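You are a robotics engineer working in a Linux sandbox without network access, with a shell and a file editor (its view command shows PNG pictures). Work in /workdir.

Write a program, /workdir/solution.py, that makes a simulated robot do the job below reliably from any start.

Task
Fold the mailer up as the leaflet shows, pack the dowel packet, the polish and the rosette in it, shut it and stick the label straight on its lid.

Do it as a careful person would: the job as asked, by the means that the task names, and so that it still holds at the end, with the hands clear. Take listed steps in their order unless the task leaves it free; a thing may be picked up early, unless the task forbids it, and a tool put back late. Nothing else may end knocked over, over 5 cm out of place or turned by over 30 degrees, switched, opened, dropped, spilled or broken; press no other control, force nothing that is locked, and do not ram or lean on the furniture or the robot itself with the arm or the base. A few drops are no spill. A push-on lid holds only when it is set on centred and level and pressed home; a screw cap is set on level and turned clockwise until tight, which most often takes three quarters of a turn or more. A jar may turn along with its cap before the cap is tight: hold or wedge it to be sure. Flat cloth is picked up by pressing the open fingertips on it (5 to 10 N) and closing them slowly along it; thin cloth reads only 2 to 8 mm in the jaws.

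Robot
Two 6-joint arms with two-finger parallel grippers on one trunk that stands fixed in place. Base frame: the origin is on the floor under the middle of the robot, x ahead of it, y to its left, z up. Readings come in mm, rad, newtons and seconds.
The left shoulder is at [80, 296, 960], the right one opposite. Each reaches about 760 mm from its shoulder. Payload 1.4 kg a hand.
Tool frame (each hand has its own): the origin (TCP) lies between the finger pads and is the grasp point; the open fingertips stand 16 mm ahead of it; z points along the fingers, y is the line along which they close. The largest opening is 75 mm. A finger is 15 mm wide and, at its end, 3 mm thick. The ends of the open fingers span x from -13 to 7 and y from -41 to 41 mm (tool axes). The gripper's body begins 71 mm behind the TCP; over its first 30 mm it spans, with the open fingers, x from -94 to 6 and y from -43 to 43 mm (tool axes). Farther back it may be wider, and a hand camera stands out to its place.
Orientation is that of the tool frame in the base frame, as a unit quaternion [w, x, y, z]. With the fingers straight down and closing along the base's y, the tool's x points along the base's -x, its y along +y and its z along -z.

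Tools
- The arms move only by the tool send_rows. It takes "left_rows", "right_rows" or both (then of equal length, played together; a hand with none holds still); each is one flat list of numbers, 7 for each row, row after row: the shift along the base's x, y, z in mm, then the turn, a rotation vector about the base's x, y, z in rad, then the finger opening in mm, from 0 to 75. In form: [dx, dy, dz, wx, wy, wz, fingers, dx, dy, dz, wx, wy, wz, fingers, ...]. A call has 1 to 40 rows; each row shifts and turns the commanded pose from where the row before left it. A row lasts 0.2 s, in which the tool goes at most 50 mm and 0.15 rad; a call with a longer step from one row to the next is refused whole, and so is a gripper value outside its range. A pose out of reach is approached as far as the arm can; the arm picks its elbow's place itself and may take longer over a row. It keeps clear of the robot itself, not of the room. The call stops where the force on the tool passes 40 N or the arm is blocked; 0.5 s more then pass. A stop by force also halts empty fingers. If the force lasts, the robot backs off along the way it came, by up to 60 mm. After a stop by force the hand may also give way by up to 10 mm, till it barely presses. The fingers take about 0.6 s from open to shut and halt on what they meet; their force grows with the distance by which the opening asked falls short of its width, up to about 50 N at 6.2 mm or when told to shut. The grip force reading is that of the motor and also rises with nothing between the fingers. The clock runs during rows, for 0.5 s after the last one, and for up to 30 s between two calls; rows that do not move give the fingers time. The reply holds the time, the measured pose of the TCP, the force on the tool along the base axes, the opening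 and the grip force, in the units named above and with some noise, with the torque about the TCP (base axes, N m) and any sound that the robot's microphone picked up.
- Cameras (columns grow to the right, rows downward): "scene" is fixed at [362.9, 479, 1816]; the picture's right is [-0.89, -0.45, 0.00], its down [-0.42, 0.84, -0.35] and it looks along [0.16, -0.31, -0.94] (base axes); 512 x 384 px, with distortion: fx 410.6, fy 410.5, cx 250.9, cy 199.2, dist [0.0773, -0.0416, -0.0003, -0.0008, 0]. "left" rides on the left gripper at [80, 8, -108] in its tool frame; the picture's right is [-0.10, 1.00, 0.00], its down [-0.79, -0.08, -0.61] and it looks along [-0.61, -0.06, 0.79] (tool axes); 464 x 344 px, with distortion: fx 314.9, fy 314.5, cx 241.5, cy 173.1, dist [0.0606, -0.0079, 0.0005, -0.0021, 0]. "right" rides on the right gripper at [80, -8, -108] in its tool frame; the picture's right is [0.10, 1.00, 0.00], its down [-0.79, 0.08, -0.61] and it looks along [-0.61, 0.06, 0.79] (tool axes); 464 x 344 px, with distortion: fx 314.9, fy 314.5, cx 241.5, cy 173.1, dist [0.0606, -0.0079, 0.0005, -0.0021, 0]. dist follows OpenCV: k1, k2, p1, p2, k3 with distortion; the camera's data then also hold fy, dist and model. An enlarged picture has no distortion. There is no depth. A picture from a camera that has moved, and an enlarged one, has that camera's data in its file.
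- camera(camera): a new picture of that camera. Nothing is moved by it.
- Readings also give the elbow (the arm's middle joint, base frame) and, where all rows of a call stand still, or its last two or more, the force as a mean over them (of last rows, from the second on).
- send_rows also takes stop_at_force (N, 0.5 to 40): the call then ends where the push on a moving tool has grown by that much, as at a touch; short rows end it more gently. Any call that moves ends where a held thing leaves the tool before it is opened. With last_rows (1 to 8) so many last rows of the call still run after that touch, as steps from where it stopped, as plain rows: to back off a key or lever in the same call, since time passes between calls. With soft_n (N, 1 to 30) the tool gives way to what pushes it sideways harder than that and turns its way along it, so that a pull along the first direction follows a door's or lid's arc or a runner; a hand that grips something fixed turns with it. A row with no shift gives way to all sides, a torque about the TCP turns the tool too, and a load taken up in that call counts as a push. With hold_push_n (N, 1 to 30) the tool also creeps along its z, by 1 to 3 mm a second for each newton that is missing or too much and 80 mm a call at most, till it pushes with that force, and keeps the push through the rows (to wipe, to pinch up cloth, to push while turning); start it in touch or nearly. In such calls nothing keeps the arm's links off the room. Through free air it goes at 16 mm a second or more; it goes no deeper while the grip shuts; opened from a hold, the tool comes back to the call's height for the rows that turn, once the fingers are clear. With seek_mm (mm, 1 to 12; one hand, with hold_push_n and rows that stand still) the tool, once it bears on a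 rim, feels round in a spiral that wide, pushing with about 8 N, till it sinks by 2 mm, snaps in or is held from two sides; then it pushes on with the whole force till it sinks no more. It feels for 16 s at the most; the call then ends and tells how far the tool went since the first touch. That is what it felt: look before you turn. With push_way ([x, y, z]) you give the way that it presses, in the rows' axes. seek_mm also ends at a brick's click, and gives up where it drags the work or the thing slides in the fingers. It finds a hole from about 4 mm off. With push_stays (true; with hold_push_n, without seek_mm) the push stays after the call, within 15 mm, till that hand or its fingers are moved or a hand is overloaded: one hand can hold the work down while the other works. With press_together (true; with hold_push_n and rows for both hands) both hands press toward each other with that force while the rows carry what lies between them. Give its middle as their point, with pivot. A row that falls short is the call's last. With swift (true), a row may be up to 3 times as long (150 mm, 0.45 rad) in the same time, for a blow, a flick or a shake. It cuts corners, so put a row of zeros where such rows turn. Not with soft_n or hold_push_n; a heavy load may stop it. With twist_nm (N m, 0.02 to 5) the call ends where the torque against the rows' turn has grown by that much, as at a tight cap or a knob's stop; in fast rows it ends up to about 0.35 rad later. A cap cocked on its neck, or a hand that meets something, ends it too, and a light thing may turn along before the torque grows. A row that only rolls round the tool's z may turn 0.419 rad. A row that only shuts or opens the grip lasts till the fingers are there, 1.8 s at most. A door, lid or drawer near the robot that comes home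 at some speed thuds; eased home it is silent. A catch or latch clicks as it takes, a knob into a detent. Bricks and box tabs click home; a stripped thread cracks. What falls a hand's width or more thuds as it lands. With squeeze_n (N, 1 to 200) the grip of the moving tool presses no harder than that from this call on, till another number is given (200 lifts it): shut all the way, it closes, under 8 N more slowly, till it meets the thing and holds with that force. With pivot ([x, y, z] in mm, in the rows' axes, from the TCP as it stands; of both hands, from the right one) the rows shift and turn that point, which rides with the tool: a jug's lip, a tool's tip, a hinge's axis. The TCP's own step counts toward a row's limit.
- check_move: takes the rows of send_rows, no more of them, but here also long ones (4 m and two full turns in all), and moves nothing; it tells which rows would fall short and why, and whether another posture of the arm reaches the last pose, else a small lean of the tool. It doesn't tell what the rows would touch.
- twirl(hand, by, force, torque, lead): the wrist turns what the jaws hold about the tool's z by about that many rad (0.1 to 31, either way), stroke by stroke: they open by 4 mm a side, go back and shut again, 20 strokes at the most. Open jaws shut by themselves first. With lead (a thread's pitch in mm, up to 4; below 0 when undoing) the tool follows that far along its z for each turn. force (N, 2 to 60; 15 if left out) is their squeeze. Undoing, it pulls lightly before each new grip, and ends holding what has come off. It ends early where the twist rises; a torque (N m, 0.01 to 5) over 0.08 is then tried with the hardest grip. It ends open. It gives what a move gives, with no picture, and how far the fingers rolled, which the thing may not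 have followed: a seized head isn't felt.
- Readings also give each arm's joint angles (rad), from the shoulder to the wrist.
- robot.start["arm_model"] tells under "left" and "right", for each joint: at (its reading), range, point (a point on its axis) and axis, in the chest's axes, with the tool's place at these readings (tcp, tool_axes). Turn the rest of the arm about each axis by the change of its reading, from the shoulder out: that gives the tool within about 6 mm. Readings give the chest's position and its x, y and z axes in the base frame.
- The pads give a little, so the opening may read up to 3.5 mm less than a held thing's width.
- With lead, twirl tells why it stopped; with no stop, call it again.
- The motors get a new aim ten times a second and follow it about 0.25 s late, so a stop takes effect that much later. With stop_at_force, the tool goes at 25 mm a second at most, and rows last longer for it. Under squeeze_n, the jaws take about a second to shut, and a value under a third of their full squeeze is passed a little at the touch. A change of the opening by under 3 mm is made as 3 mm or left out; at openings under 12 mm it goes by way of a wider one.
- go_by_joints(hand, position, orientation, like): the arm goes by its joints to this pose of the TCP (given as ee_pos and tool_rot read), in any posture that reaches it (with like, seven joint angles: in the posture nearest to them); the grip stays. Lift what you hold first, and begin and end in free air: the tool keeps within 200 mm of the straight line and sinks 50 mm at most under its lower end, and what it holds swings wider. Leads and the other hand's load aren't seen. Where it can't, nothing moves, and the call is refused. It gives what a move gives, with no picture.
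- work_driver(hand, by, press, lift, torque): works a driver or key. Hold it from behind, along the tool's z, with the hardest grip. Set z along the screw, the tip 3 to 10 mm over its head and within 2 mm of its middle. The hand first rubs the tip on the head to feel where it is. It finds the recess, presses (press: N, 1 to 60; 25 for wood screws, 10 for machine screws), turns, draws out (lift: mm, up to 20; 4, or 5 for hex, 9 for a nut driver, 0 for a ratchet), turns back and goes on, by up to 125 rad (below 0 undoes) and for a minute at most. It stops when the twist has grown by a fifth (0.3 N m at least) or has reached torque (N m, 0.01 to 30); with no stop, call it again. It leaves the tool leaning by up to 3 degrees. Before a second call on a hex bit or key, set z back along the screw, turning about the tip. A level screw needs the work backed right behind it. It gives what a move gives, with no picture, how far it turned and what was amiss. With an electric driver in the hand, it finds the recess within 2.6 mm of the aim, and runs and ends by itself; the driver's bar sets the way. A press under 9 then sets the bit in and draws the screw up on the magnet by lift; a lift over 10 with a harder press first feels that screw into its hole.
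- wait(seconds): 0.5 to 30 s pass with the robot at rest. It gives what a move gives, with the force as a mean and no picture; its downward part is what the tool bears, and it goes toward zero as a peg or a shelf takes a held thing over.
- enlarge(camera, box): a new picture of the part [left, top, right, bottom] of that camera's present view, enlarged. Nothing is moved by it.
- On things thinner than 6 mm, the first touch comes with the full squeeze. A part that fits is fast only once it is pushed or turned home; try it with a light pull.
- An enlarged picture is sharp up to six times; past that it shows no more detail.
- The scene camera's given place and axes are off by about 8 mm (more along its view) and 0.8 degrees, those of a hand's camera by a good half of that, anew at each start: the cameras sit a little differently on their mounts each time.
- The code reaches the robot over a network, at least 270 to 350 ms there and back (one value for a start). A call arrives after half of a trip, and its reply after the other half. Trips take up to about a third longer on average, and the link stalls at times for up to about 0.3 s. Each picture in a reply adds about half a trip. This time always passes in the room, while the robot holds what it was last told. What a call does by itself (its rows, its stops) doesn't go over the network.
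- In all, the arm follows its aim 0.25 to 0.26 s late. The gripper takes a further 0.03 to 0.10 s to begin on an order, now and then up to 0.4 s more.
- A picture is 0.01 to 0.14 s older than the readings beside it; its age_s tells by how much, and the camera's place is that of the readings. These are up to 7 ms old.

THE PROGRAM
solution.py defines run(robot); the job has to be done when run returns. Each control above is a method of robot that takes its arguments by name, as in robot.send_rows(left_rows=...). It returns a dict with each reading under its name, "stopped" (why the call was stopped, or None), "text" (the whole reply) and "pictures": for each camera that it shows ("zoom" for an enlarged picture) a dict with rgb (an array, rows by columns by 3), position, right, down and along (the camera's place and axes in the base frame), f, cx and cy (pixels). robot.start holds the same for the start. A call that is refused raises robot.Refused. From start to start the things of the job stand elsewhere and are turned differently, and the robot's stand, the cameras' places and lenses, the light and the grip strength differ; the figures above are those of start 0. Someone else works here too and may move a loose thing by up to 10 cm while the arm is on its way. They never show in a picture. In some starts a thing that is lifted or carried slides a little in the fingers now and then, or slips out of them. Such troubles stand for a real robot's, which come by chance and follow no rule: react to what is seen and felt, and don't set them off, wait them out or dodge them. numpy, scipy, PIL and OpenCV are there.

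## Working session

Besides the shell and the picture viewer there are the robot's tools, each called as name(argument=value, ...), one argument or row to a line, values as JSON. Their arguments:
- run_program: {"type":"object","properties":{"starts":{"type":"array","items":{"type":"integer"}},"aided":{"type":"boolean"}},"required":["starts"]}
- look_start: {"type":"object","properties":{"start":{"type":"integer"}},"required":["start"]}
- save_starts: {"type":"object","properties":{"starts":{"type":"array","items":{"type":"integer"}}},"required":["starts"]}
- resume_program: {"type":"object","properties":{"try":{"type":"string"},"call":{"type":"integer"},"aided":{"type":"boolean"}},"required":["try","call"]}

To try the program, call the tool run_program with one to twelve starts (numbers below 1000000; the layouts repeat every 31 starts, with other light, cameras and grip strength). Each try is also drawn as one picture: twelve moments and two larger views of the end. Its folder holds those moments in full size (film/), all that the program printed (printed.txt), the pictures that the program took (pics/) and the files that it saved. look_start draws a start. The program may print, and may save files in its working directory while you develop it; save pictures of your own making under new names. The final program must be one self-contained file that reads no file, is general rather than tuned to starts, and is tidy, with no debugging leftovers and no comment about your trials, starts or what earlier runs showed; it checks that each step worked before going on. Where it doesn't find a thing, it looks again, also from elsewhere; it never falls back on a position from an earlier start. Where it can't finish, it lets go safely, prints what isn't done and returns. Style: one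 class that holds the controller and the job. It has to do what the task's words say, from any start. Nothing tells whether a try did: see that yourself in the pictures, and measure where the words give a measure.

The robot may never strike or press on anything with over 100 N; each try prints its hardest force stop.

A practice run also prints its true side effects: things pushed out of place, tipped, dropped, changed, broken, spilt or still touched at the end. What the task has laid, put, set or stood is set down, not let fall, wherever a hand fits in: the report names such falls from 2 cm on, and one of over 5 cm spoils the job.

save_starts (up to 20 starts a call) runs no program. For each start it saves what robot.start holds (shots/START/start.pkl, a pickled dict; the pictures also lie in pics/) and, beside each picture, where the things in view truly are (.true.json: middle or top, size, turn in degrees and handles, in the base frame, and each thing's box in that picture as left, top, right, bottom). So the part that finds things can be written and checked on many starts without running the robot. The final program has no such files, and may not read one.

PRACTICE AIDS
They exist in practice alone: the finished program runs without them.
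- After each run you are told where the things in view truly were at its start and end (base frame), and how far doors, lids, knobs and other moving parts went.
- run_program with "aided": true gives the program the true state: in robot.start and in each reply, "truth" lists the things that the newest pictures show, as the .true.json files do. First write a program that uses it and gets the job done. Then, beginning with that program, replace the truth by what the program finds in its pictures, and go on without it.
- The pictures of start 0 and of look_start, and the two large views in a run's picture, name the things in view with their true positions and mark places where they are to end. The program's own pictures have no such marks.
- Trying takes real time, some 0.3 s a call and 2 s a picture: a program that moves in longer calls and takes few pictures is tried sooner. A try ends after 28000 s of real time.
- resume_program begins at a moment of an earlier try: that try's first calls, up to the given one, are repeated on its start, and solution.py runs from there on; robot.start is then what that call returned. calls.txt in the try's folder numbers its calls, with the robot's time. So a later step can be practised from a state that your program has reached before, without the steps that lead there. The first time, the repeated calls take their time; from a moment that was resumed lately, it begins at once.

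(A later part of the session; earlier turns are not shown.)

```bash
cd /workdir; cat dev/src/20_arm.py
```

```text
class MailerJob:
    """The controller of both arms, and the job."""

    def __init__(self, robot):
        self.robot = robot
        self.now = robot.start
        self.lens = robot.start["pictures"]
        self.rng = np.random.default_rng(0)
        self.chain, self.mount, self.fix, self.apex = {}, {}, {}, {}
        self.aim, self.command, self.band, self.way, self.grip = {}, {}, {}, {}, {}
        self.scene_fix = np.zeros(6)
        self.sightings, self.adrift = [], set()
        self.place, self.angles = None, dict.fromkeys(NAMES[1:], 0.0)
        self.edge, self.clutter, self.feeder, self.things = 0.0, np.zeros((0, 3)), None, {}
        for hand in SIDES:
            self.chain[hand] = self.read_chain(robot.start["arm_model"][hand])
            self.fix[hand] = np.zeros(len(ARM_ERRORS))
            self.chain[hand]["zero"] += self.chain[hand]["at"] - self.solve(hand, *self.true_pose(
                hand, self.chain[hand]["at"])[:2])[0]
            self.fix[hand] = ARM_USUAL.copy()
            self.aim[hand], self.command[hand] = self.joints(hand), self.joints(hand)
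            self.band[hand], self.way[hand] = np.array([-FRICTION, FRICTION]), np.zeros(6)
            self.grip[hand] = 75.0
            p, R = self.forward(hand, self.aim[hand])[:2]
            self.mount[hand] = R.T @ (self.lens[hand]["position"] - p), R.T @ camera_axes(self.lens[hand])

    # ---------------------------------------------------------------- kinematics

    def read_chain(self, model):
        lift = vec(*self.now["chest position"]).round(-1)
        axes, points = unit(np.array(model["axis"], float)[JOINTS]), np.array(model["point"])[JOINTS] + lift
        u, _, vt = np.linalg.svd(np.array(model["tool_axes"], float).T)
        tcp, wrist = np.array(model["tcp"]) + lift, points[4] + axes[4] * dot(points[5] - points[4], axes[4])
        foot = vec(*points[0, :2], points[1, 2])
        return dict(at=np.array(model["at"])[JOINTS], range=np.array(model["range"])[JOINTS], point=points, axis=axes,
                    tcp=tcp, R=u @ vt, foot=foot, hand=(tcp - wrist) @ u @ vt + TIP, zero=np.zeros(6),
                    sign=np.where([1, 0, 0, 0, 1, 1], -np.sign(axes[0, 2]), 1),
                    bones=np.linalg.norm(np.diff([foot, *points[1:4], wrist], axis=0), axis=1))

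    def forward(self, hand, q):
        """TCP pose by the motors' model, with the joints' points and axes."""
        c = self.chain[hand]
        R, t, points, axes = np.eye(3), np.zeros(3), [], []
        for point, axis, angle in zip(c["point"], c["axis"], q - c["at"]):
            points.append(R @ point + t)
            axes.append(R @ axis)
            R = R @ exp(axis * angle)
            t = points[-1] - R @ point
        return R @ c["tcp"] + t, R @ c["R"], np.array(points), np.array(axes)

    def true_pose(self, hand, q, fix=None):
        """Fingertip pose with the calibration applied, and its Jacobian."""
        fix = self.fix[hand] if fix is None else fix
        p, R, points, axes = self.forward(hand, q + fix[:6])
        lever = p + R @ vec(-40, 0, -120) - points[1:4]
        sag = fix[18:21] * (lever[:, 0] * axes[1:4, 1] - lever[:, 1] * axes[1:4, 0]) / 100
        move = sag @ cross(axes[1:4], p - points[1:4]) + fix[21:25] @ unit(np.diff(points[:5], axis=0))
        tilt = exp(fix[9:12])
        R = tilt @ exp(sag @ axes[1:4]) @ R
        tip = tilt @ (p + move - MIDDLE) + MIDDLE + fix[6:9] + R @ TIP
        return tip, R, np.vstack([cross(axes, p + R @ TIP - points).T, axes.T])

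    def solve(self, hand, tips, Rs):
        """Rough joint angles for many poses at once, and how far they keep from the joints' limits."""
        c, fix = self.chain[hand], self.fix[hand]
        tilt, (offset, upper, fore, knuckle) = exp(fix[9:12]), c["bones"] + fix[21:25]
        Rs = tilt.T @ Rs
        w = (tips - MIDDLE - fix[6:9]) @ tilt + MIDDLE - Rs @ c["hand"] - c["foot"]
        out = unit(w * [1, 1, 0])
        side, z = cross(Z, out), Rs[..., 2]
        pitch = np.arctan2(dot(z, out), z[..., 2]) % (2 * np.pi)
        r, h = dot(w, out) - offset - knuckle * np.sin(pitch), w[..., 2] - knuckle * np.cos(pitch)
        bend = np.arccos(np.clip((r * r + h * h - upper ** 2 - fore ** 2) / (2 * upper * fore), -1, 1))
        lean = np.arctan2(r, h) - np.arctan2(fore * np.sin(bend), upper + fore * np.cos(bend))
        q = np.stack([-np.arctan2(out[..., 1], out[..., 0]), lean, bend, pitch - lean - bend,
                      np.arcsin(np.clip(dot(z, side), -1, 1)),
                      np.arctan2(-dot(Rs[..., 0], side), dot(Rs[..., 1], side))], -1)
        q = q * c["sign"] + c["zero"] - fix[:6]
        low, high = c["range"].T
        return q, np.minimum(np.minimum(q - low, high - q).min(-1), bend - 0.3)

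    def balls(self, hand, q, opening):
        """Centres of the balls that cover an arm, for many joint angles at once."""
        c, fix = self.chain[hand], self.fix[hand]
        a = np.moveaxis((q + fix[:6] - c["zero"]) * c["sign"], -1, 0)[..., None]
        out = X * np.cos(a[0]) - Y * np.sin(a[0])
        side = cross(Z, out)
        bones = c["bones"] + fix[21:25]
        points = [c["foot"] + bones[0] * out]
        for length, pitch in zip(bones[1:], np.cumsum(a[1:4], 0)):
            along = out * np.sin(pitch) + Z * np.cos(pitch)
            points.append(points[-1] + length * along)
        z, y = along * np.cos(a[4]) + side * np.sin(a[4]), side * np.cos(a[4]) - along * np.sin(a[4])
        y = y * np.cos(a[5]) + cross(y, z) * np.sin(a[5])
        local = HAND[:, :3] + c["hand"] + np.multiply.outer(opening, HAND[:, 3])[..., None] * Y / 2
        centres = np.concatenate([points[3][..., None, :] + local @ np.stack([cross(y, z), y, z], -2),
                                  np.stack([points[i] + u * (points[i + 1] - points[i]) for i, u, _ in ARM], -2)], -2)
        return (centres - MIDDLE) @ exp(fix[9:12]).T + MIDDLE + fix[6:9]

    def inverse(self, hand, tip, R, q=None):
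        """Joint angles for a true fingertip pose."""
        weight = vec(1, 1, 1, 120, 120, 120)
        low, high = self.chain[hand]["range"].T + [[0.03], [-0.03]]
        low[2] += 0.25
        q = np.clip(self.solve(hand, tip, R)[0] if q is None else q, low, high)
        for _ in range(30):
            p1, R1, J = self.true_pose(hand, q)
            e = np.r_[tip - p1, log(R @ R1.T)] * weight
            if np.linalg.norm(e) < 0.05:
                break
            J = J * weight[:, None]
            step = np.linalg.solve(J.T @ J + 10 * np.eye(6), J.T @ e)
            q = np.clip(q + step * min(1.0, 0.4 / np.abs(step).max()), low, high)
        if np.linalg.norm(e) > 5:
            raise Failure(f"the {hand} hand cannot reach {np.round(tip)}")
        return q

    def joints(self, hand):
        """The motors' angles, steadied with the reading of the TCP."""
        q = np.array(self.now[hand + "_joint angles"], float)[JOINTS]
        p, _, points, axes = self.forward(hand, q)
        J = cross(axes, p - points).T
        return q + J.T @ np.linalg.solve(J @ J.T + 200 ** 2 * np.eye(3), self.now[hand + "_ee_pos"] - p)

    def links(self, hand):
        return self.joints(hand) - PLAY * self.way[hand]

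    def pose(self, hand):
        return self.true_pose(hand, self.links(hand))[:2]

    def goal(self, hand):
        return self.true_pose(hand, self.aim[hand])[:2]

    def force(self, hand):
        return np.array(self.now[hand + "_wrist_force"], float)

    def width(self, hand):
        return self.now[hand + "_gripper_width"]

    # ---------------------------------------------------------------- motion

    def call(self, name, **args):
        reply = getattr(self.robot, name)(**args)
        if "left_ee_pos" in reply:
            self.now = reply
        return reply

    def play(self, plans, **options):
        """Send lists of (commanded joint angles, opening), one list for each hand."""
        count = max(len(plan) for plan in plans.values())
        for first in range(0, count, 40):
            args = {}
            for hand, plan in plans.items():
                rows = []
                p0, R0 = self.forward(hand, self.command[hand])[:2]
                for i in range(first, min(count, first + 40)):
                    self.command[hand], self.grip[hand] = plan[min(i, len(plan) - 1)]
                    p1, R1 = self.forward(hand, self.command[hand])[:2]
                    rows += [*(p1 - p0), *log(R1 @ R0.T), self.grip[hand]]
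                    p0, R0 = p1, R1
                args[hand + "_rows"] = [float(v) for v in rows]
            reply = self.call("send_rows", **args, **options)
            if reply["stopped"] or "out of reach" in reply["text"]:
                reply["stopped"] = reply["stopped"] or "out of reach"
                for hand in plans:
                    self.command[hand], self.aim[hand] = self.joints(hand), self.links(hand)
                    self.adrift.add(hand)
                break
        return reply

    def track(self, hand, path):
        """Commands that take the joints along (angles, opening, force), ahead of their friction."""
        plan, last, (low, high) = [], self.command[hand], self.band[hand]
        at = self.links(hand)
        lead = np.clip(last - at, low - PLAY, high + PLAY)
        for q, grip, force in path:
            moves = np.abs(q - at) > DEADBAND
            self.way[hand] = np.where(moves, np.sign(q - at), self.way[hand])
            lead = np.where(moves, np.where(q > at, high + PLAY, low - PLAY), lead)
            at = np.where(moves, q, at)
            steps = [at + lead]
            if force is not None:
                give = self.true_pose(hand, q)[2][:3].T @ force / STIFFNESS
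                hold = (high + low) / 2 + (high - low) / 2 * np.tanh(give / 0.005)
                steps = [q + give + np.where(np.abs(q - self.aim[hand]) > 4e-4, lead, hold)]
            if not plan and np.abs(steps[0] - q + self.aim[hand] - last).max() > 0.01:
                steps.insert(0, steps[0] - q + self.aim[hand])
            for step in steps:
                (p0, R0), (p1, R1) = self.forward(hand, last)[:2], self.forward(hand, step)[:2]
                n = int(max(np.linalg.norm(p1 - p0) / 46, np.linalg.norm(log(R1 @ R0.T)) / 0.135)) + 1
                plan += [(last + (step - last) * (i + 1) / n, grip) for i in range(n)]
                last = step
            self.aim[hand] = q
        return plan

    def learn_friction(self, hand, before):
        """After a move through free air, the joints' lags show their friction here."""
        q = self.joints(hand)
        lag = self.command[hand] - q
        for edge, s in zip(self.band[hand], (-1, 1)):
            shown = (self.way[hand] == s) & ((np.abs(q - before) > 0.002) | (s * lag > s * edge))
            edge[shown] = s * np.clip(s * lag, 0.4 * FRICTION, 1.7 * FRICTION)[shown]

    def trace(self, hand, stops, step):
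        """Joint path along straight lines through stops of (tip, axes, opening, force); None keeps a value."""
        q, grip, path = self.aim[hand], self.grip[hand], []
        p0, R0 = self.goal(hand)
        for stop in stops:
            p1, R1, opening, force = (*stop, None, None, None)[:4]
            p1, R1 = p0 if p1 is None else p1, R0 if R1 is None else R1
            start, grip = grip, grip if opening is None else float(opening)
            spin = log(R1 @ R0.T)
            n = int(max(np.linalg.norm(p1 - p0) / step, np.linalg.norm(spin) / min(0.12, step / 100),
                        abs(grip - start) / (2 * step))) + 1
            for u in (np.arange(n) + 1) / n:
                q = self.inverse(hand, p0 + (p1 - p0) * u, exp(spin * u) @ R0, q)
                path.append((q, start + (grip - start) * u, force))
            p0, R0 = p1, R1
        return path

    def move(self, hand, *stops, step=15.0, exact=None, rest=0, **options):
        return self.move_both({hand: stops}, step, exact, rest, **options)

    def move_both(self, stops, step=15.0, exact=None, rest=0, **options):
        """With exact (mm), the move ends in free air and is repeated till the tips are that near their goal."""
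        before = {hand: self.joints(hand) for hand in stops}
        paths = {hand: self.trace(hand, way, step) for hand, way in stops.items()}
        plans = {hand: self.track(hand, path) for hand, path in paths.items()}
        reply = self.play({hand: plan + plan[-1:] * (3 if exact else rest) for hand, plan in plans.items()}, **options)
        for again in (True, True, True, False) if exact and not reply["stopped"] else ():
            plans = {}
            for hand in before:
                self.learn_friction(hand, before[hand])
                (p, R), (goal, axes) = self.pose(hand), self.goal(hand)
                if again and np.linalg.norm(np.r_[p - goal, 50 * log(R @ axes.T)]) > exact:
                    plan = self.track(hand, [(self.aim[hand], self.grip[hand], None)])
                    plans[hand] = plan + plan[-1:] * 2
            before = {hand: self.joints(hand) for hand in plans}
            if plans:
                self.play(plans)
        return reply

    def obstacles(self):
        """Points on everything that stands on the table, but for the mailer."""
        groups = [self.clutter] + [thing["points"] for thing in self.things.values()]
        return np.concatenate(groups + ([self.feeder] if self.feeder is not None else []) + [[2000 * X]])

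    def gaps(self, balls, room, card=None, place=None, other=None, touch=0.0):
        """Each ball's distance from the table, the card, the robot's body, the room's points and the other arm."""
        gap = np.hypot(np.maximum(balls[..., 2] - TABLE, 0), np.maximum(self.edge - balls[..., 0], 0))
        if card is not None:
            M, origin = box_frame(place)
            gap = np.minimum(gap, card.query((balls - origin) @ M, distance_upper_bound=100)[0] - CARD / 2)
        x, y, z = np.moveaxis(balls, -1, 0)
        plate = np.hypot(np.maximum(x - 168, 0), np.maximum(z - 853, 0))
        feet = np.hypot(np.maximum(np.hypot(x - 60, np.abs(y) - 300) - 62, 0), np.maximum(z - 985, 0))
        gap = np.min([gap + touch, plate, feet, room.query(balls, distance_upper_bound=100)[0]], 0)
        if other is not None:
            gap = np.minimum(gap, (cdist(balls.reshape(-1, 3), other) - RADII).min(1).reshape(gap.shape))
        return gap - RADII

    def surroundings(self, hand):
        other = self.balls(OTHER[hand], self.links(OTHER[hand]), self.width(OTHER[hand]))
        card = None if self.place is None else cKDTree(card_points(self.angles))
        return cKDTree(self.obstacles()), card, self.place, other

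    def travel(self, hand, goal, opening=None, load=0.0):
        """Go by the joints, round whatever is in the way; a load reaches that far round the fingertips."""
        start, around = self.aim[hand], self.surroundings(hand)
        opening = self.grip[hand] if opening is None else opening
        extra = load * (np.arange(len(RADII)) < 2)

        def spare(q):
            return np.minimum(*(self.gaps(self.balls(hand, q, w), *around) for w in (opening, self.grip[hand]))) - extra

        def line(a, b, step):
            n = int(np.abs((b - a) * [1.3, 1.3, 1.1, 0.8, 0.8, 0.6]).max() / step) + 1
            return a + (b - a) * (np.arange(n)[:, None] + 1) / n

        def clear(route):
            q = np.concatenate([line(a, b, 0.035) for a, b in zip(route, route[1:])])
            needs = [np.minimum(spare(end) - 1 + 40 * np.abs(q - end).max(1)[:, None], 25) for end in (start, goal)]
            return (spare(q) > np.minimum(*needs)).all()

        def raised(q, amount):
            return np.clip(q + amount * (vec(0, -0.4, 0, 0.25, 0, 0) + self.rng.normal(0, 0.18, 6)), low, high)

        low, high = self.chain[hand]["range"].T + [[0.1], [-0.1]]
        low[2] += 0.45
        routes = [[start, goal]]
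        for amount in np.linspace(0.3, 2.5, 120):
            routes += [[start, raised((start + goal) / 2, amount), goal],
                       [start, raised(start, amount / 2), raised(goal, amount / 2), goal]]
        route = next((route for route in routes if clear(route)), None)
        if route is None:
            raise Failure(f"the {hand} arm finds no free way")
        path = [(q, opening, None) for a, b in zip(route, route[1:]) for q in line(a, b, 0.075)]
        plan = self.track(hand, path)
        if self.play({hand: plan + plan[-1:]})["stopped"]:
            raise Failure(f"the {hand} arm met something on its way")
        if hand in self.adrift and not load:
            self.restate(hand)

    def restate(self, hand):
        """After a stop the commanded pose is known only roughly, so set it anew."""
        p, R = self.forward(hand, self.command[hand])[:2]
        try:
            self.call("go_by_joints", hand=hand, position=p.tolist(), like=self.now[hand + "_joint angles"],
                      orientation=np.roll(Rotation.from_matrix(R).as_quat(), 1).tolist())
            self.adrift.discard(hand)
        except self.robot.Refused:
            pass

    def go(self, hand, tip, R, opening=None, load=0.0):
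        self.travel(hand, self.inverse(hand, tip, R), opening, load)

    def park(self, *hands):
        for hand in hands:
            out = vec(0.45, -0.9 * SIDES[hand], 0)
            self.go(hand, self.chain[hand]["foot"] + 270 * out, turn(Z, heading(out)) @ DOWN)
```

View /workdir/pics/leaf.png

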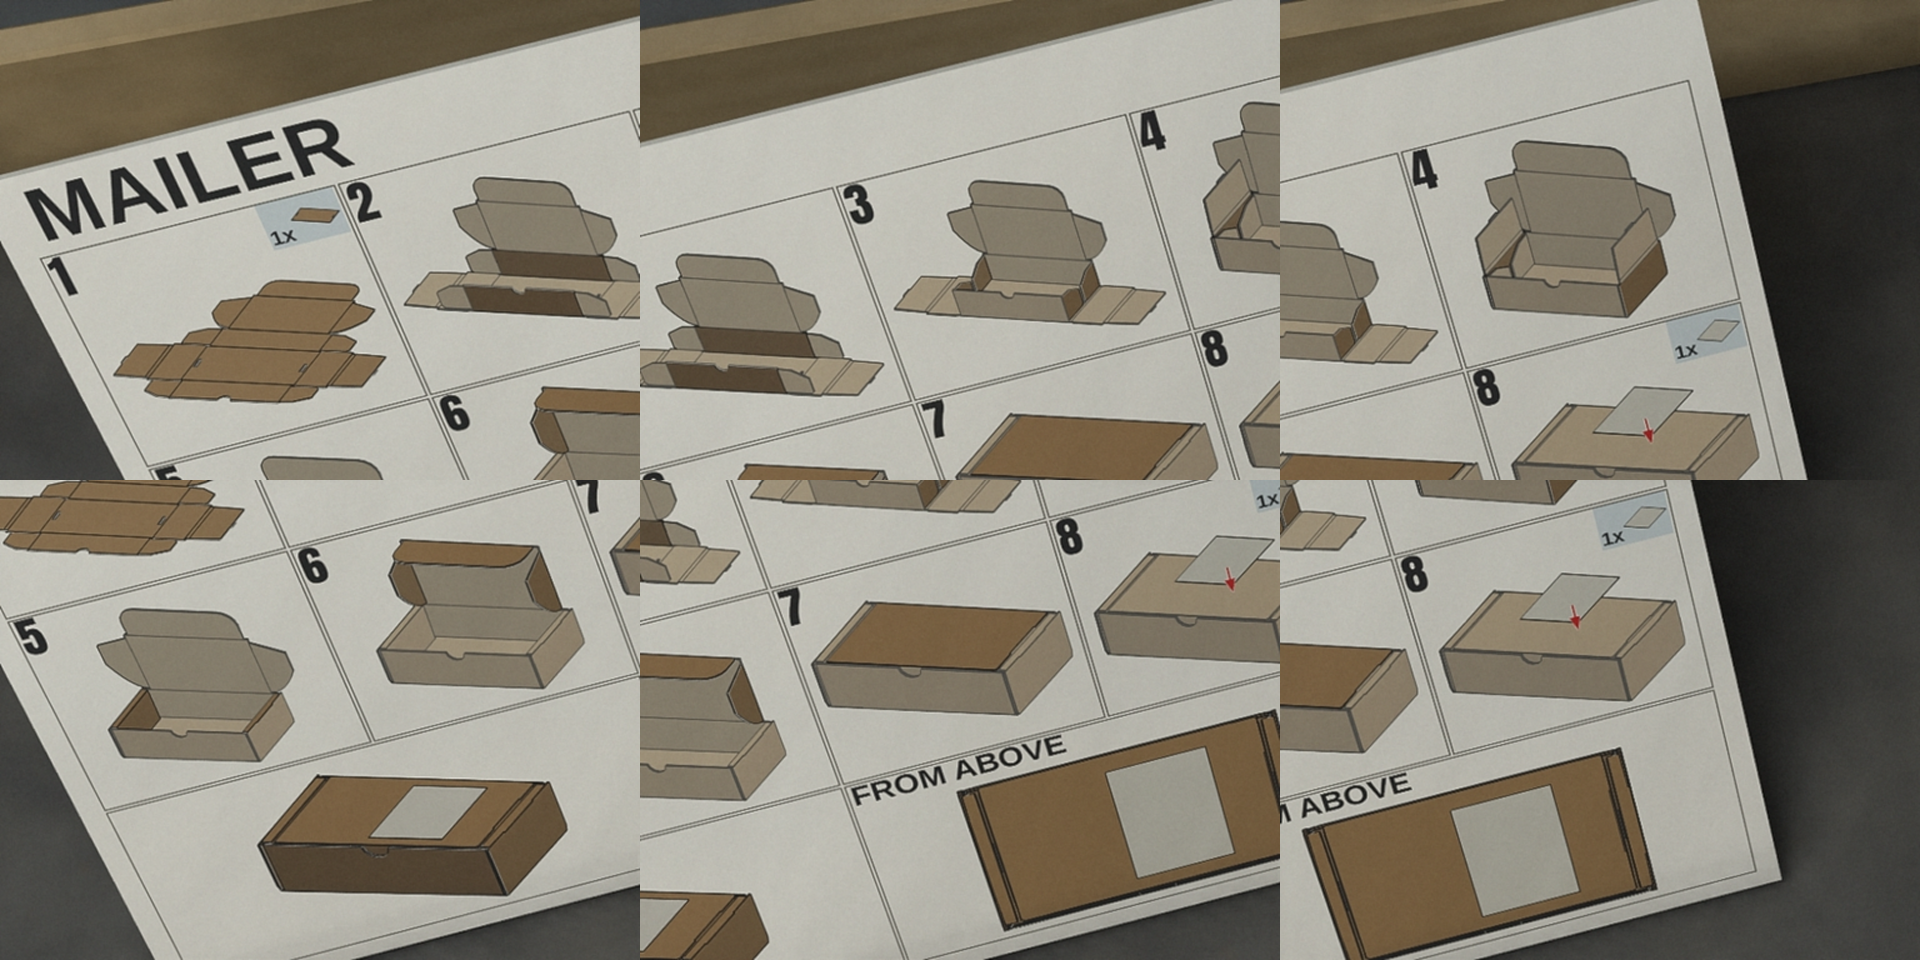

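```bash
cd /workdir; cat dev/src/30_vision.py
```

```text
    # ---------------------------------------------------------------- pictures

    def camera_pose(self, hand, q, fix=None):
        fix = self.fix[hand] if fix is None else fix
        tip, R, _ = self.true_pose(hand, q, fix)
        place, axes = self.mount[hand]
        return tip + R @ (place + fix[12:15] - TIP), R @ axes @ exp(fix[15:18])

    def scene_pose(self, fix=None):
        fix = self.scene_fix if fix is None else fix
        return self.lens["scene"]["position"] + fix[:3], camera_axes(self.lens["scene"]) @ exp(fix[3:])

    def look(self, hand=None, box=None):
        """A picture of a hand's camera or the scene's, with its calibrated pose and the parts that the robot hides."""
        name = hand or "scene"
        if box is None:
            pic = self.call("camera", camera=name)["pictures"][name]
        else:
            pic = self.call("enlarge", camera=name, box=[int(v) for v in box])["pictures"]["zoom"]
        pic["hand"], pic["q"] = hand, hand and self.links(hand)
        pic["at"], pic["R"] = self.camera_pose(hand, pic["q"]) if hand else self.scene_pose()
        pic["hidden"] = self.robot_mask(pic)
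        rgb = cv2.GaussianBlur(pic["rgb"].astype(np.float32), (0, 0), 0.7)
        pic["warmth"], pic["light"] = 1.25 * rgb[..., 0] - rgb[..., 2], 100 * np.log(rgb.mean(2) + 20)
        return pic

    def zoom(self, point, width):
        """An enlarged scene picture that spans about this many mm round a point."""
        lens, (at, R) = self.lens["scene"], self.scene_pose()
        size = np.array(lens["rgb"].shape[1::-1])
        half = size * np.clip(width * lens["f"] / np.linalg.norm(point - at) / size[0], 1 / 6, 1) / 2
        middle = np.clip(pixel((point - at) @ R, lens), half, size - half)
        return self.look(box=[*(middle - half), *(middle + half)])

    def robot_mask(self, pic):
        mask, own = np.zeros(pic["rgb"].shape[:2], np.uint8), pic["hand"]
        if own:
            fix, (place, axes) = self.fix[own], self.mount[own]
            profile = [(-8, 3, 17), (-28, 7, -11), (-53, 19, -41), (-92, 27, -58), (-92, 27, -65)]
            for s, pair in product((1, -1), zip(profile, profile[1:])):
                corners = [(x, s * (self.width(own) / 2 + y), z) for back, thick, z in pair
                           for x in (6, back) for y in (0, thick)]
                uv = pixel((corners - place - fix[12:15]) @ axes @ exp(fix[15:18]), pic)
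                cv2.fillConvexPoly(mask, cv2.convexHull(uv.astype(np.int32)), 1)
            mask[int(pic["cy"] + 0.37 * pic["f"]):] = 1
            mask = cv2.dilate(mask, disc(7 if own in self.apex else 15))
        for hand in SIDES.keys() - {own}:
            d = (self.balls(hand, self.links(hand), self.width(hand)) - pic["at"]) @ pic["R"]
            for point, radius in zip(d, RADII + 6):
                if point[2] > 0.5 * np.linalg.norm(point):
                    size = pic["f"] * radius * np.linalg.norm(point) / point[2] ** 2
                    cv2.circle(mask, tuple(int(v) for v in pixel(point, pic)), int(size), 1, -1)
        return mask

    def outline(self, pic, eye, R, frames):
        """The card's edges in view: panels, points, pixels, ways out in the picture, and whether no card is behind."""
        index, points, normals, faces = [], [], [], []
        for i, (name, (axes, shift)) in enumerate(frames.items()):
            rim, height = PANELS[name]["rim"], (eye - shift) @ axes[:, 2] - CARD / 2
            index.append(np.full(len(rim), i))
            points.append((rim + np.sign(height) * CARD / 2 * Z) @ axes.T + shift)
            normals.append(PANELS[name]["normals"] @ axes.T)
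            faces.append(np.sign(height) * axes[:, 2])
        index, P, N, faces = np.concatenate(index), np.concatenate(points), np.concatenate(normals), np.array(faces)
        d = (P - eye) @ R
        uv = pixel(d, pic)
        k = (d[:, 2] > 30) & (dot(unit(eye - P), faces[index]) > 0.12) & (sample(pic["hidden"], uv, 1) == 0)
        index, P, N, d, uv = index[k], P[k], N[k], d[k], uv[k]
        inside = cast(eye, P - N - eye, frames)[0]
        behind, far = cast(eye, P + 1.2 * N - eye, frames)
        apart = (dot(faces[index], faces[behind]) < 0.9) | ((far - 1) * d[:, 2] > 8)
        k = (inside == index) & ((behind < 0) | apart & ((far - 1) * d[:, 2] > -4))
        along = pixel(d + 0.5 * cross(N, faces[index]) @ R, pic) - uv
        out = unit(along[:, ::-1] * [1, -1] + 1e-9)
        out *= np.sign(dot(pixel(d + 0.5 * N @ R, pic) - uv, out))[:, None]
        return index[k], P[k], uv[k], out[k], behind[k] < 0

    def steps(self, pic, uv, out, bare, reach):
        """How strong an edge the picture shows at each offset across the expected ones."""
        offsets = np.arange(-reach - 1, reach + 1.01, 0.5)
        across = uv[:, None] + offsets[:, None] * out[:, None]
        warmth, light = sample(pic["warmth"], across, np.nan), sample(pic["light"], across, np.nan)
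        step = np.where(bare[:, None], warmth[:, :-4] - warmth[:, 4:], 0.6 * np.abs(light[:, :-4] - light[:, 4:]))
        return offsets[2:-2], np.nan_to_num(step) * (sample(pic["hidden"], across[:, 2:-2], 1) == 0)

    def fit_edges(self, pic, camera, shift=(0, 0), hinges=None, reaches=(12, 8, 5, 3, 2, 2)):
        """Fit the camera's pose, the mailer's place and some folds to a picture, each within its given spread."""
        hinges = hinges or {}
        spread = np.r_[np.repeat(camera, 3), shift[0], shift[0], shift[1], list(hinges.values())] + 1e-6
        x = np.zeros(len(spread))

        def state():
            place = self.place + x[6:9]
            angles = {**self.angles, **{name: self.angles[name] + a for name, a in zip(hinges, x[9:])}}
            M, origin = box_frame(place)
            return place, angles, (pic["at"] + pic["R"] @ x[:3] - origin) @ M, M.T @ pic["R"] @ exp(x[3:6])

        for reach in reaches:
            place, angles, eye, R = state()
            frames = panel_frames(angles)
            index, P, uv, out, bare = self.outline(pic, eye, R, frames)
            offsets, step = self.steps(pic, uv, out, bare, reach)
            j = np.argmax(step * np.exp(-0.5 * (offsets / reach) ** 2), 1).clip(1, len(offsets) - 2)
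            a, b, c = (step[np.arange(len(j)), j + i] for i in (-1, 0, 1))
            found = b > np.where(bare, 10, 4)
            if found.sum() < 15:
                return None
            offset = offsets[j] + 0.5 * np.clip(0.5 * (a - c) / np.minimum(a - 2 * b + c, -1e-3), -1, 1)
            d = (P - eye) @ R
            moves = [-axis for axis in (X, Y, Z)] + [-cross(axis, d) for axis in (X, Y, Z)]
            moves += [*(box_frame(place)[0][:2] @ R), np.radians(cross(Z, P)) @ R]
            for name in hinges:
                (axes, t), rides = frames[name], np.array([name in PANELS[other]["chain"] for other in NAMES])
                swing = cross(axes @ PANELS[name]["axis"], P - axes @ PANELS[name]["hinge"] - t)
                moves.append(np.radians(swing) @ R * rides[index, None])
            J = np.stack([dot(pixel(d + 1e-5 * move, pic) - uv, out) / 1e-5 for move in moves], 1)
            change = np.zeros(len(x))
            for _ in range(6):
                e = offset - J @ change
                w = found * np.where(bare, 0.25, 0.1) / (1 + (e / max(0.4, reach / 5)) ** 2) / max(0.5, reach / 3) ** 2
                H = J.T @ (J * w[:, None])
                change = np.linalg.solve(H + np.diag(spread ** -2), J.T @ (w * offset) - x * spread ** -2)
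            x += change
        place, angles, eye, R = state()
        return dict(place=place, angles=angles, eye=eye, R=R, H=H, panel=index, bare=bare,
                    spread=np.sqrt(np.diag(np.linalg.inv(H + np.diag(spread ** -2)))),
                    hit=found & (np.abs(offset - J @ change) < np.maximum(1, 0.6 * pic["f"] / d[:, 2])))

    # ---------------------------------------------------------------- calibration

    def sight(self, pic):
        """Add a picture of the flat blank to the calibration's data."""
        fit = self.fit_edges(pic, (20, 0.08), reaches=(30, 20, 12, 8, 5, 3, 2, 2))
        if fit is None or fit["hit"].sum() < max(50, (0.7 if pic["hand"] else 0.4) * len(fit["hit"])):
            return False
        slack = np.repeat((0.5, 0.002) if pic["hand"] else (0.1, 1e-4), 3)
        spread = np.linalg.inv(fit["H"][:6, :6] + np.diag(np.repeat((1e-3, 10.0), 3))) + np.diag(slack ** 2)
        self.sightings.append(dict(hand=pic["hand"], q=pic["q"], eye=fit["eye"], R=fit["R"],
                                   weight=np.linalg.cholesky(np.linalg.inv(spread)).T))
        return True

    def find_apexes(self, hand, pics):
        """The two fingertips' pixels, from pictures in which card lies behind them."""
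        image = np.max([pic["warmth"] for pic in pics], 0)
        place, axes = self.mount[hand]
        found = []
        for s in (1, -1):
            point = vec(4, s * (self.width(hand) / 2 + 1.3), 16)
            u, v = pixel((point - place) @ axes, self.lens[hand]).astype(int)
            patch = cv2.resize(image[v - 30:v + 40, u - 30:u + 30], None, fx=4, fy=4, interpolation=cv2.INTER_CUBIC)
            dark = (patch < np.percentile(patch, [3, 60]).mean()).astype(np.uint8)
            _, labels, stats, _ = cv2.connectedComponentsWithStats(dark)
            ys, xs = np.nonzero(labels == 1 + np.argmax(stats[1:, cv2.CC_STAT_AREA]))
            top = ys < ys.min() + 10
            if ys.min() == 0 or np.ptp(xs[top]) > 50:
                return
            found.append((point, vec(u - 30 + (xs[top].mean() + 0.5) / 4 - 0.5, v - 30 + ys.min() / 4 - 0.5)))
        self.apex[hand] = found

    def calibrate(self):
        """Fit both arms' errors, the cameras' mounts and the blank's place to all sightings."""
        n = len(ARM_ERRORS)
        scale = np.r_[ARM_ERRORS, ARM_ERRORS, [9.0] * 3, [0.012] * 3, 100, 100, 30]
        usual = np.r_[ARM_USUAL, ARM_USUAL, np.zeros(6), self.place]

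        def split(y):
            x = usual + y * scale
            return {"left": x[:n], "right": x[n:2 * n]}, x[2 * n:-3], x[-3:]

        def misfit(y):
            fixes, scene_fix, place = split(y)
            (M, origin), out = box_frame(place), [y]
            for s in self.sightings:
                at, R = self.camera_pose(s["hand"], s["q"], fixes[s["hand"]]) if s["hand"] else self.scene_pose(scene_fix)
                e = s["weight"] @ np.r_[((at - origin) @ M - s["eye"]) @ s["R"], log(s["R"].T @ M.T @ R)]
                out.append(e / (1 + e @ e / 30) ** 0.25)
            for hand, found in self.apex.items():
                for point, uv in found:
                    d = (point - self.mount[hand][0] - fixes[hand][12:15]) @ self.mount[hand][1] @ exp(fixes[hand][15:18])
                    out.append((pixel(d, self.lens[hand]) - uv) / 0.4)
            return np.concatenate(out)

        start = (np.r_[self.fix["left"], self.fix["right"], self.scene_fix, self.place] - usual) / scale
        fit = least_squares(misfit, start, max_nfev=8, xtol=1e-3, ftol=1e-3)
        self.fix, self.scene_fix, self.place = split(fit.x)
        return fit.cost

    def views(self, hand, middle, half, heights, count=6000):
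        """Random postures with the fingertips over a part of the table: joint angles, camera places and axes."""
        swing, lean, roll = self.rng.uniform((0, 0, -180), (360, 50, 180), (count, 3)).T
        Rs = Rotation.from_euler("ZYZ", np.c_[swing, lean, roll], degrees=True).as_matrix() @ DOWN
        tips = self.rng.uniform((*(middle[:2] - half), TABLE + heights[0]), (*(middle[:2] + half), TABLE + heights[1]),
                                (count, 3))
        q, slack = self.solve(hand, tips, Rs)
        k = np.flatnonzero(slack > 0.2)
        k = k[self.gaps(self.balls(hand, q[k], self.grip[hand]), *self.surroundings(hand)).min(1) > 35]
        return q[k], tips[k] + Rs[k] @ (self.mount[hand][0] - TIP), Rs[k] @ self.mount[hand][1]

    def in_view(self, hand, points, eyes, Rs):
        """Which points fall into the part of the picture that is free of the fingers, for each of the views."""
        lens = self.lens[hand]
        d = (points - eyes[:, None]) @ Rs
        uv = pixel(d, lens)
        return (d[..., 2] > 60) & (uv > 10).all(-1) & (uv < (2 * lens["cx"] - 20, 1.1 * lens["cy"])).all(-1)

    def survey(self, hand, count=10):
        """Photograph the flat blank from varied postures of this hand, and calibrate."""
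        M, origin = box_frame(self.place)
        rim = np.concatenate([panel["rim"][::3] for panel in PANELS.values()]) @ M.T + origin
        q, eyes, Rs = self.views(hand, origin + 50 * M[:, 1], 300, (90, 170), 20000)
        seen = self.in_view(hand, rim, eyes, Rs) & (np.linalg.norm(rim - eyes[:, None], axis=-1) < 480)
        shares = seen.mean(1) * (Rs[:, 2, 2] < -0.6)
        k = np.flatnonzero(shares > min(0.3, 0.5 * shares.max()))[:8 * count]
        if len(k) < count:
            raise Failure(f"the {hand} camera cannot see the blank")
        q, scale, chosen = q[k], vec(2, 2, 1, 1, 1, 0.6), [np.argmax(shares[k])]
        while len(chosen) < count:
            chosen.append(np.argmax(cdist(q * scale, q[chosen] * scale).min(1)))
        pics, good = [], 0
        while chosen:
            nearest = min(chosen, key=lambda i: np.abs(q[i] - self.aim[hand]).max()) if pics else chosen[0]
            chosen.remove(nearest)
            self.travel(hand, q[nearest], 75)
            pics.append(self.look(hand))
            good += self.sight(pics[-1])
            if len(pics) in (1, 3):
                self.calibrate()
        self.find_apexes(hand, pics)
        cost = self.calibrate()
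        return good, cost
```

```bash
cd /workdir; cat dev/src/50_plan.py dev/src/60_fold.py; cat dev/wrap.py; cat solution.py; cat dev/mont.py
```

```text
    # ---------------------------------------------------------------- planning

    def options(self, script, choices, spots=None, count=700):
        """Lay out a script for each (drawback, settings); spots are where the other hand may hold the card down.

        A script returns its stops in the box's frame as (tip, axes, opening, folds that differ from the present)."""
        ways = [script(*settings) for _, *settings in choices]
        cards = [cKDTree(card_points({**self.angles, **stop[3]})) for stop in ways[0]]
        work = dict(choices=choices, cards=cards, cost=np.array([choice[0] for choice in choices], float),
                    **{key: np.array([[stop[i] for stop in way] for way in ways], float)
                       for i, key in enumerate(("tips", "Rs", "widths"))})
        if spots is None:
            return work, None
        swing, lean, roll = self.rng.uniform((0, 0, -180), (360, 50, 180), (count, 3)).T
        Rs = Rotation.from_euler("ZYZ", np.c_[swing, lean, roll], degrees=True).as_matrix() @ DOWN
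        spots = np.array(spots, float)[self.rng.integers(len(spots), size=count)]
        swept = cKDTree(np.concatenate([card.data for card in cards]))
        return work, dict(cards=[swept, cards[0]], tips=np.c_[spots[:, :2], np.full(count, CARD)][:, None] + [0 * Z, 40 * Z],
                          Rs=np.stack([Rs, Rs], 1), widths=np.zeros((count, 2)), cost=lean / 15 + spots[:, 2])

    def rate(self, hand, options, place, room):
        """The options that this hand can do at a place: their numbers, their room to spare and the arm's balls."""
        M, origin = box_frame(place)
        q, slack = self.solve(hand, origin + options["tips"] @ M.T, M @ options["Rs"])
        k = np.flatnonzero(slack.min(1) > 0.08)
        balls = self.balls(hand, q[k], options["widths"][k])
        spare = 100 * slack[k].min(1) - 2
        for i, card in enumerate(options["cards"]):
            spare = np.minimum(spare, self.gaps(balls[:, i], room, card, place, touch=TOUCH).min(1))
        return k[spare > 4], spare[spare > 4], balls[spare > 4]

    def choose(self, work, holds, place=None, hands=SIDES):
        """The best hand, settings and hold for a piece of work, or None."""
        place, room, best = self.place if place is None else place, cKDTree(self.obstacles()), None
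        for hand in hands:
            k, spare, balls = self.rate(hand, work, place, room)
            if len(k) and holds:
                j, free, others = self.rate(OTHER[hand], holds, place, room)
                if not len(j):
                    continue
            for i in np.argsort(work["cost"][k] - np.minimum(spare, 20))[:6]:
                plan = dict(hand=hand, settings=work["choices"][k[i]][1:], hold=None,
                            score=min(spare[i], 20) - work["cost"][k[i]])
                if holds:
                    apart = cdist(others[:, 0].reshape(-1, 3), balls[i].reshape(-1, 3)) - np.tile(RADII, len(balls[i]))
                    apart = np.minimum((apart.min(1).reshape(len(j), -1) - RADII).min(1) - 12, free)
                    scores = np.where(apart > 4, np.minimum(apart, 20) - 20 - holds["cost"][j], -np.inf)
                    plan["hold"] = holds["tips"][j[scores.argmax()], 0], holds["Rs"][j[scores.argmax()], 0]
                    plan["score"] += scores.max()
                if plan["score"] > (best["score"] if best else -np.inf):
                    best = plan
        return best

    # ---------------------------------------------------------------- working on the card

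    def at(self, tip, R=None, opening=None, force=None):
        """A stop in the box's frame, turned into the base frame."""
        M, origin = box_frame(self.place)
        return origin + M @ tip, None if R is None else M @ R, opening, None if force is None else M @ force

    def tip(self, hand):
        """Where the fingertips are in the box's frame."""
        M, origin = box_frame(self.place)
        return (self.pose(hand)[0] - origin) @ M

    def hold_down(self, hand, tip, R):
        self.go(hand, *self.at(tip + 40 * Z, R, 0)[:3])
        self.move(hand, self.at(tip + 10 * Z), exact=2)
        self.move(hand, self.at(tip), step=5)
        self.move(hand, self.at(tip, force=-13 * Z), rest=1)

    def lift_off(self, hand, height=40):
        tip = self.goal(hand)[0]
        self.move(hand, (tip + 8 * Z,), (tip + height * Z,))

    def scoop(self, hand, edge, push, R):
        """Catch a flat flap's edge with the side of the shut fingers and lift it."""
        outside = edge - 7 * push
        self.move(hand, self.at(outside + 22 * Z, R, 0), exact=1)
        self.move(hand, self.at(outside + 8 * Z), step=4, exact=0.8)
        for z in (3, 1, -0.5, -2, -3.5, -5, -7):
            self.move(hand, self.at(outside + z * Z), step=3, rest=1)
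            if self.force(hand)[2] > 3.5:
                break
        z = self.floor = self.tip(hand)[2]
        self.st(hand, "touch")
        self.move(hand, self.at(outside + z * Z), self.at(edge + 22 * push + z * Z), step=3)
        self.st(hand, "pre")
        self.move(hand, self.at(edge + 22 * push + (z + 24) * Z), step=3)
        self.st(hand, "lift")
        return (edge + 22 * push - self.tip(hand)) @ push > 8

    def on_flap(self, name, across, angle, radius, off):
        """A point at a flap's outer face while it stands at an angle: along the hinge, out from it, off the card."""
        panel, (R, t) = PANELS[name], panel_frames({**self.angles, name: angle})[name]
        return R @ (panel["hinge"] + across * panel["axis"] + radius * panel["out"] - (off + CARD / 2) * Z) + t

    # ---------------------------------------------------------------- folding

    def flap_way(self, name, across, lean, flip, top):
        """Stops that take the shut fingers from before a flat flap's edge round its hinge to an angle."""
        panel = PANELS[name]
        push, reach = -panel["out"], panel["length"]
        edge = (panel["hinge"] + across * panel["axis"] - reach * push) * [1, 1, 0]
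        way = [(edge - 7 * push + 40 * Z, pusher(push, 5, lean, flip), 0, {}),
               (edge - 7 * push, pusher(push, 5, lean, flip), 0, {}),
               (edge + 8 * push + Z, pusher(push, 25, lean, flip), 0, {name: 10})]
        for angle in np.linspace(30, top, 6):
            tip = self.on_flap(name, across, angle, 0.7 * reach, 3 * sin(angle))
            way.append((tip, pusher(push, np.interp(angle, (30, 100), (25, 10)), lean, flip), 0, {name: angle}))
        return way

    def turn_up(self, hand, name, way):
        """Scoop a flat flap up, get the fingers under it and push it round."""
        push = -PANELS[name]["out"]
        self.go(hand, *self.at(*way[0][:3])[:3])
        caught = self.scoop(hand, way[1][0] + 7 * push, push, way[1][1])
        self.snap("scooped")
        floor = self.floor
        self.move(hand, self.at(way[1][0] + 20 * Z), step=6)
        self.move(hand, self.at(way[1][0] - 3 * push + 8 * Z, way[2][1]), exact=1)
        self.snap("back")
        self.move(hand, self.at(way[1][0] + (floor + 1) * Z), self.at(way[2][0] + floor * Z), step=4)
        self.st(hand, "under")
        for tip, R, _, folds in way[3:]:
            normal = panel_frames({**self.angles, **folds})[name][0][:, 2]
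            self.move(hand, self.at(tip, R, force=2.5 * normal), step=6)
            self.st(hand, folds)
            self.snap()
import pickle,json,sys,os,time,traceback,glob,subprocess
from job import *
def fmt(x):
    if isinstance(x,(np.ndarray,float,np.floating)): return np.round(x,1).tolist()
    return x
LOC={'mailer':(0,0),'mailer back wall':(0,78.2),'mailer front wall':(0,-77.8),'mailer lid':(0,154.4)}
for s_,n_ in((1,'right'),(-1,'left')):
    for k_,v_ in{'back ear':(112,76.7),'front ear':(112.2,-76.6),'inner wall':(178.8,0),'outer wall':(120,0),'wall top':(149.8,0),'lid wing':(101,155.4)}.items():LOC[f'mailer {n_} {k_}']=(s_*v_[0],v_[1])
def truepose(T):
    T=[t for t in T if t['name'] in LOC and t['centre'][2]<743]
    a=np.array([complex(*LOC[t['name']]) for t in T]);b=np.array([complex(*t['centre'][:2]) for t in T])
    z=((b-b.mean())*np.conj(a-a.mean())).sum();z/=abs(z);o=b.mean()-z*a.mean();return vec(o.real,o.imag,np.degrees(np.angle(z)))
STD={'time','chest position','chest axes'}|{h+'_'+k for h in SIDES for k in('ee_pos','tool_rot','wrist_force','moment','gripper_width','grip_force','joint angles','elbow')}
def short(n): return ''.join(w[0] for w in n.split())
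def pname(t): return t['name'][7:].replace('lid wing','wing').replace('lid tuck','tuck').replace('tuck flap','tuck')
class Dev(MailerJob):
    def __init__(s,robot,resume=None):
        f=open('log.txt','w')
        if resume:
            s.__dict__.update(pickle.load(open(glob.glob(f'/workdir/runs/{resume[0]}*/st_{resume[1]}.pkl')[0],'rb')));s.robot=robot
        else:
            s.n=0;s.truth={};s.fresh=[];super().__init__(robot);s.upd(robot.start)
        s.f=f;s.keep=True
    def upd(s,r):
        if r.get('truth'): s.fresh=[t['name'] for t in r['truth']]
        for t in r.get('truth') or []: s.truth[t['name']]=t
    def say(s,*a): print(f'[{s.n}]',*map(fmt,a),file=s.f,flush=True)
    def mark(s,name=''):
        pickle.dump({k:v for k,v in s.__dict__.items() if k not in('robot','f')},open(f'st_{s.n}.pkl','wb'));s.say('MARK',name,'t',s.now['time'])
    def call(s,name,**k):
        r=super().call(name,**k);s.n+=1;s.upd(r)
        if name=='send_rows' and getattr(s,'verbose',0):
            for h in SIDES:
                if h+'_rows' in k: s.say('lag',h[0],len(k[h+'_rows'])//7,np.degrees(s.command[h]-s.joints(h)),'cart',s.forward(h,s.command[h])[0]-r[h+'_ee_pos'],'model',s.forward(h,np.array(r[h+'_joint angles'])[JOINTS])[0]-r[h+'_ee_pos'],'q',np.degrees(s.joints(h)).round())
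        if name=='send_rows' and getattr(s,'verbose',0)>1 and s.n in(13,15): s.say(r['text'],[(k,v) for k,v in r.items() if k not in STD|{'text','truth','pictures'}]);s.say([np.degrees(a).round().tolist() for a in s.lastplan])
        if r.get('stopped'): s.say('STOPPED',r['stopped'])
        for l in r['text'].split('\n'):
            if name=='send_rows' and l.split(':')[0] not in STD and 'joints allow' not in l and 'mean force' not in l and 'stops so far' not in l and 'stopped in' not in l: s.say('TEXT',l[:300])
        return r
    def play(s,plans,**k):
        s.lastplan=[a for a,_ in list(plans.values())[0]]
        return super().play(plans,**k)
    def look(s,hand=None,box=None):
        pic=super().look(hand,box)
        if s.keep:
            name=f"p{s.n:04d}{(hand or 's')[0]}"
            cv2.imwrite(name+'.png',pic['rgb'][:,:,::-1])
            d={k:v for k,v in pic.items() if k not in('rgb','warmth','light','hidden')}
            d.update(hidden=cv2.imencode('.png',pic['hidden'])[1],truth={n:s.truth[n] for n in s.fresh},place=s.place,angles=dict(s.angles),poses={h:(*s.pose(h),s.width(h),s.links(h)) for h in SIDES})
            pickle.dump(d,open(name+'.pic','wb'))
        return pic
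    def tang(s):
        return ' '.join(short(pname(t))+'='+str(int(t['now'])) for t in s.truth.values() if t.get('now') and t['name'] in s.fresh)
    def take_truth(s):
        for t in s.truth.values():
            if 'now' in t and pname(t) in s.angles and t['name'] in s.fresh: s.angles[pname(t)]=float(t['now'])
    def st(s,h,tag=''):
        p,R=s.pose(h);g,G=s.goal(h);M,o=box_frame(s.place)
        s.say(tag,h[0],'tipM',(p-o)@M,'err',(p-g)@M,'rerr',np.degrees(np.linalg.norm(log(R@G.T))),'F',s.force(h)@M,'g',s.width(h))
    def tq(s,h,tag=''):
        q=s.joints(h);p,R,pts,ax=s.forward(h,q);J=np.vstack([cross(ax,p-pts).T/1000,ax.T]);t=-J.T@np.r_[s.force(h),s.now[h+'_moment']];lag=s.command[h]-q
        s.say(tag,h[0],'lag',np.degrees(lag),'tq',np.round(t,2).tolist(),'K',(t/lag).round().tolist(),'F',s.force(h))
    def W(s,p,R=None,g=None,F=None):
        M,o=box_frame(s.place)
        return (None if p is None else o+M@vec(*p),None if R is None else M@R,g,None if F is None else M@vec(*F))
    def snap(s,name='',p=(0,0,20),w=420):
        pic=s.zoom(s.W(p)[0],w);t=s.truth.get('mailer inside');s.say(name,s.tang(),'| in',t and (t.get('top'),t['yaw']));return pic
def loadpic(f):
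    d=pickle.load(open(f[:-4]+'.pic','rb'));d['rgb']=cv2.imread(f[:-4]+'.png')[:,:,::-1].copy();d['hidden']=cv2.imdecode(d['hidden'],0)
    rgb=cv2.GaussianBlur(d['rgb'].astype(np.float32),(0,0),.7);d['warmth']=1.25*rgb[...,0]-rgb[...,2];d['light']=100*np.log(rgb.mean(2)+20)
    return d
def loadstate(run,n):
    s=Dev.__new__(Dev);s.__dict__.update(pickle.load(open(glob.glob(f'/workdir/runs/{run}*/st_{n}.pkl')[0],'rb')));s.f=sys.stdout;return s

def block(c,size,yaw,z0,z1):
    g=np.stack(np.meshgrid(*[np.linspace(-s/2,s/2,int(s/10)+2) for s in size[:2]],np.linspace(z0,z1,int((z1-z0)/10)+2)),-1).reshape(-1,3)
    return g@turn(Z,yaw).T+[c[0],c[1],0]
import sys; sys.path.insert(0,'/workdir/dev')
from wrap import *
def run(robot):
    b=Dev(robot,('026',55));name='front wall';h='left';M=box_frame(b.place)[0]
    b.move('right',b.at(vec(50,35,3),force=-25*Z),rest=1);b.st('right')
    edge=vec(-25,-103.8,0)
    b.go(h,*b.at(edge-7*Y+40*Z,pusher(Y,5,0,-1),0)[:3])
    for tilt,F,op,step in [(0,10,0,4),(8,10,0,4),(-8,10,0,4),(0,10,50,4),(0,7,0,4),(0,13,0,4)]:
        R=pusher(Y,tilt,0,-1);fw=turn(X,tilt)@Y
        off=fw*op/2+(0 if op>0 else -3)*Y   # centre relative to the working face
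        def P(y,z,**k): return b.at(edge+off+vec(0,y,z),**k)
        b.move(h,P(-5,22,R=R,opening=abs(op)),exact=1);b.move(h,P(-5,8),step=4,exact=.8)
        for z in (3,1,-.5,-2,-3.5,-5,-7):
            b.move(h,P(-5,z),step=3,rest=1)
            if b.force(h)[2]>3.: break
        z=(b.tip(h)-off)[2];b.say('---',tilt,F,op,'z',z,b.force(h)[2])
        b.move(h,P(-5,z),P(0,z),step=3);b.say('at',b.tip(h)-off-edge,b.force(h)@M)
        b.move(h,*[P(0,z,force=F*u*Y-3*Z) for u in(.1,.3,.5,.7,.9,1)],rest=2);b.say('pre',b.tip(h)-off-edge,b.force(h)@M)
        for a in (0,8,16,24,32):
            b.move(h,P(52*(1-cos(a)),z+52*sin(a),force=F*vec(0,cos(a),-sin(a))+2.5*vec(0,sin(a),cos(a))),step=step,rest=1);t=b.tip(h)-off-edge;b.say('lift',a,t,b.force(h)@M)
            if t[1]>25: break
            if t[2]>1.5: b.look(h);b.say(b.tang(),b.truth['mailer inside']['top'],b.truth['mailer inside']['yaw'])
        b.move(h,P(3,z+20),P(-8,z+14),P(-8,35),step=8);b.look(h);b.say('rest',b.tang())
        if b.truth['mailer front wall']['now']>1:
            b.move(h,b.at(edge+vec(0,12,35),pusher(Y,0,0,-1),0),b.at(edge+vec(0,12,3)),b.at(edge+vec(0,12,3),force=-6*Z),b.at(edge+vec(0,12,30)),b.at(edge+vec(0,-8,35)),step=8);b.look(h);b.say('flat',b.tang())
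import sys,cv2,numpy as np,glob,os
# mont.py run pattern cols width
d=sorted(glob.glob('/workdir/runs/*'))[-1] if sys.argv[1]=='-' else glob.glob(f'/workdir/runs/{sys.argv[1]}*')[0]
fs=[f for p in sys.argv[2].split(',') for f in sorted(glob.glob(d+'/'+p+'.png'))];n=int(sys.argv[3]);w=int(sys.argv[4])
ims=[]
for f in fs:
    i=cv2.resize(cv2.imread(f),(w,w*3//4),interpolation=cv2.INTER_AREA if w<464 else cv2.INTER_CUBIC)
    i=(255*(i/255.)**.75).astype(np.uint8)
    cv2.putText(i,os.path.basename(f)[:-4],(3,14),0,.5,(0,255,255),1);ims.append(i)
while len(ims)%n: ims.append(ims[0]*0)
cv2.imwrite('/workdir/pics/a.png',np.vstack([np.hstack(ims[i:i+n]) for i in range(0,len(ims),n)]))
print(d,len(fs))
```

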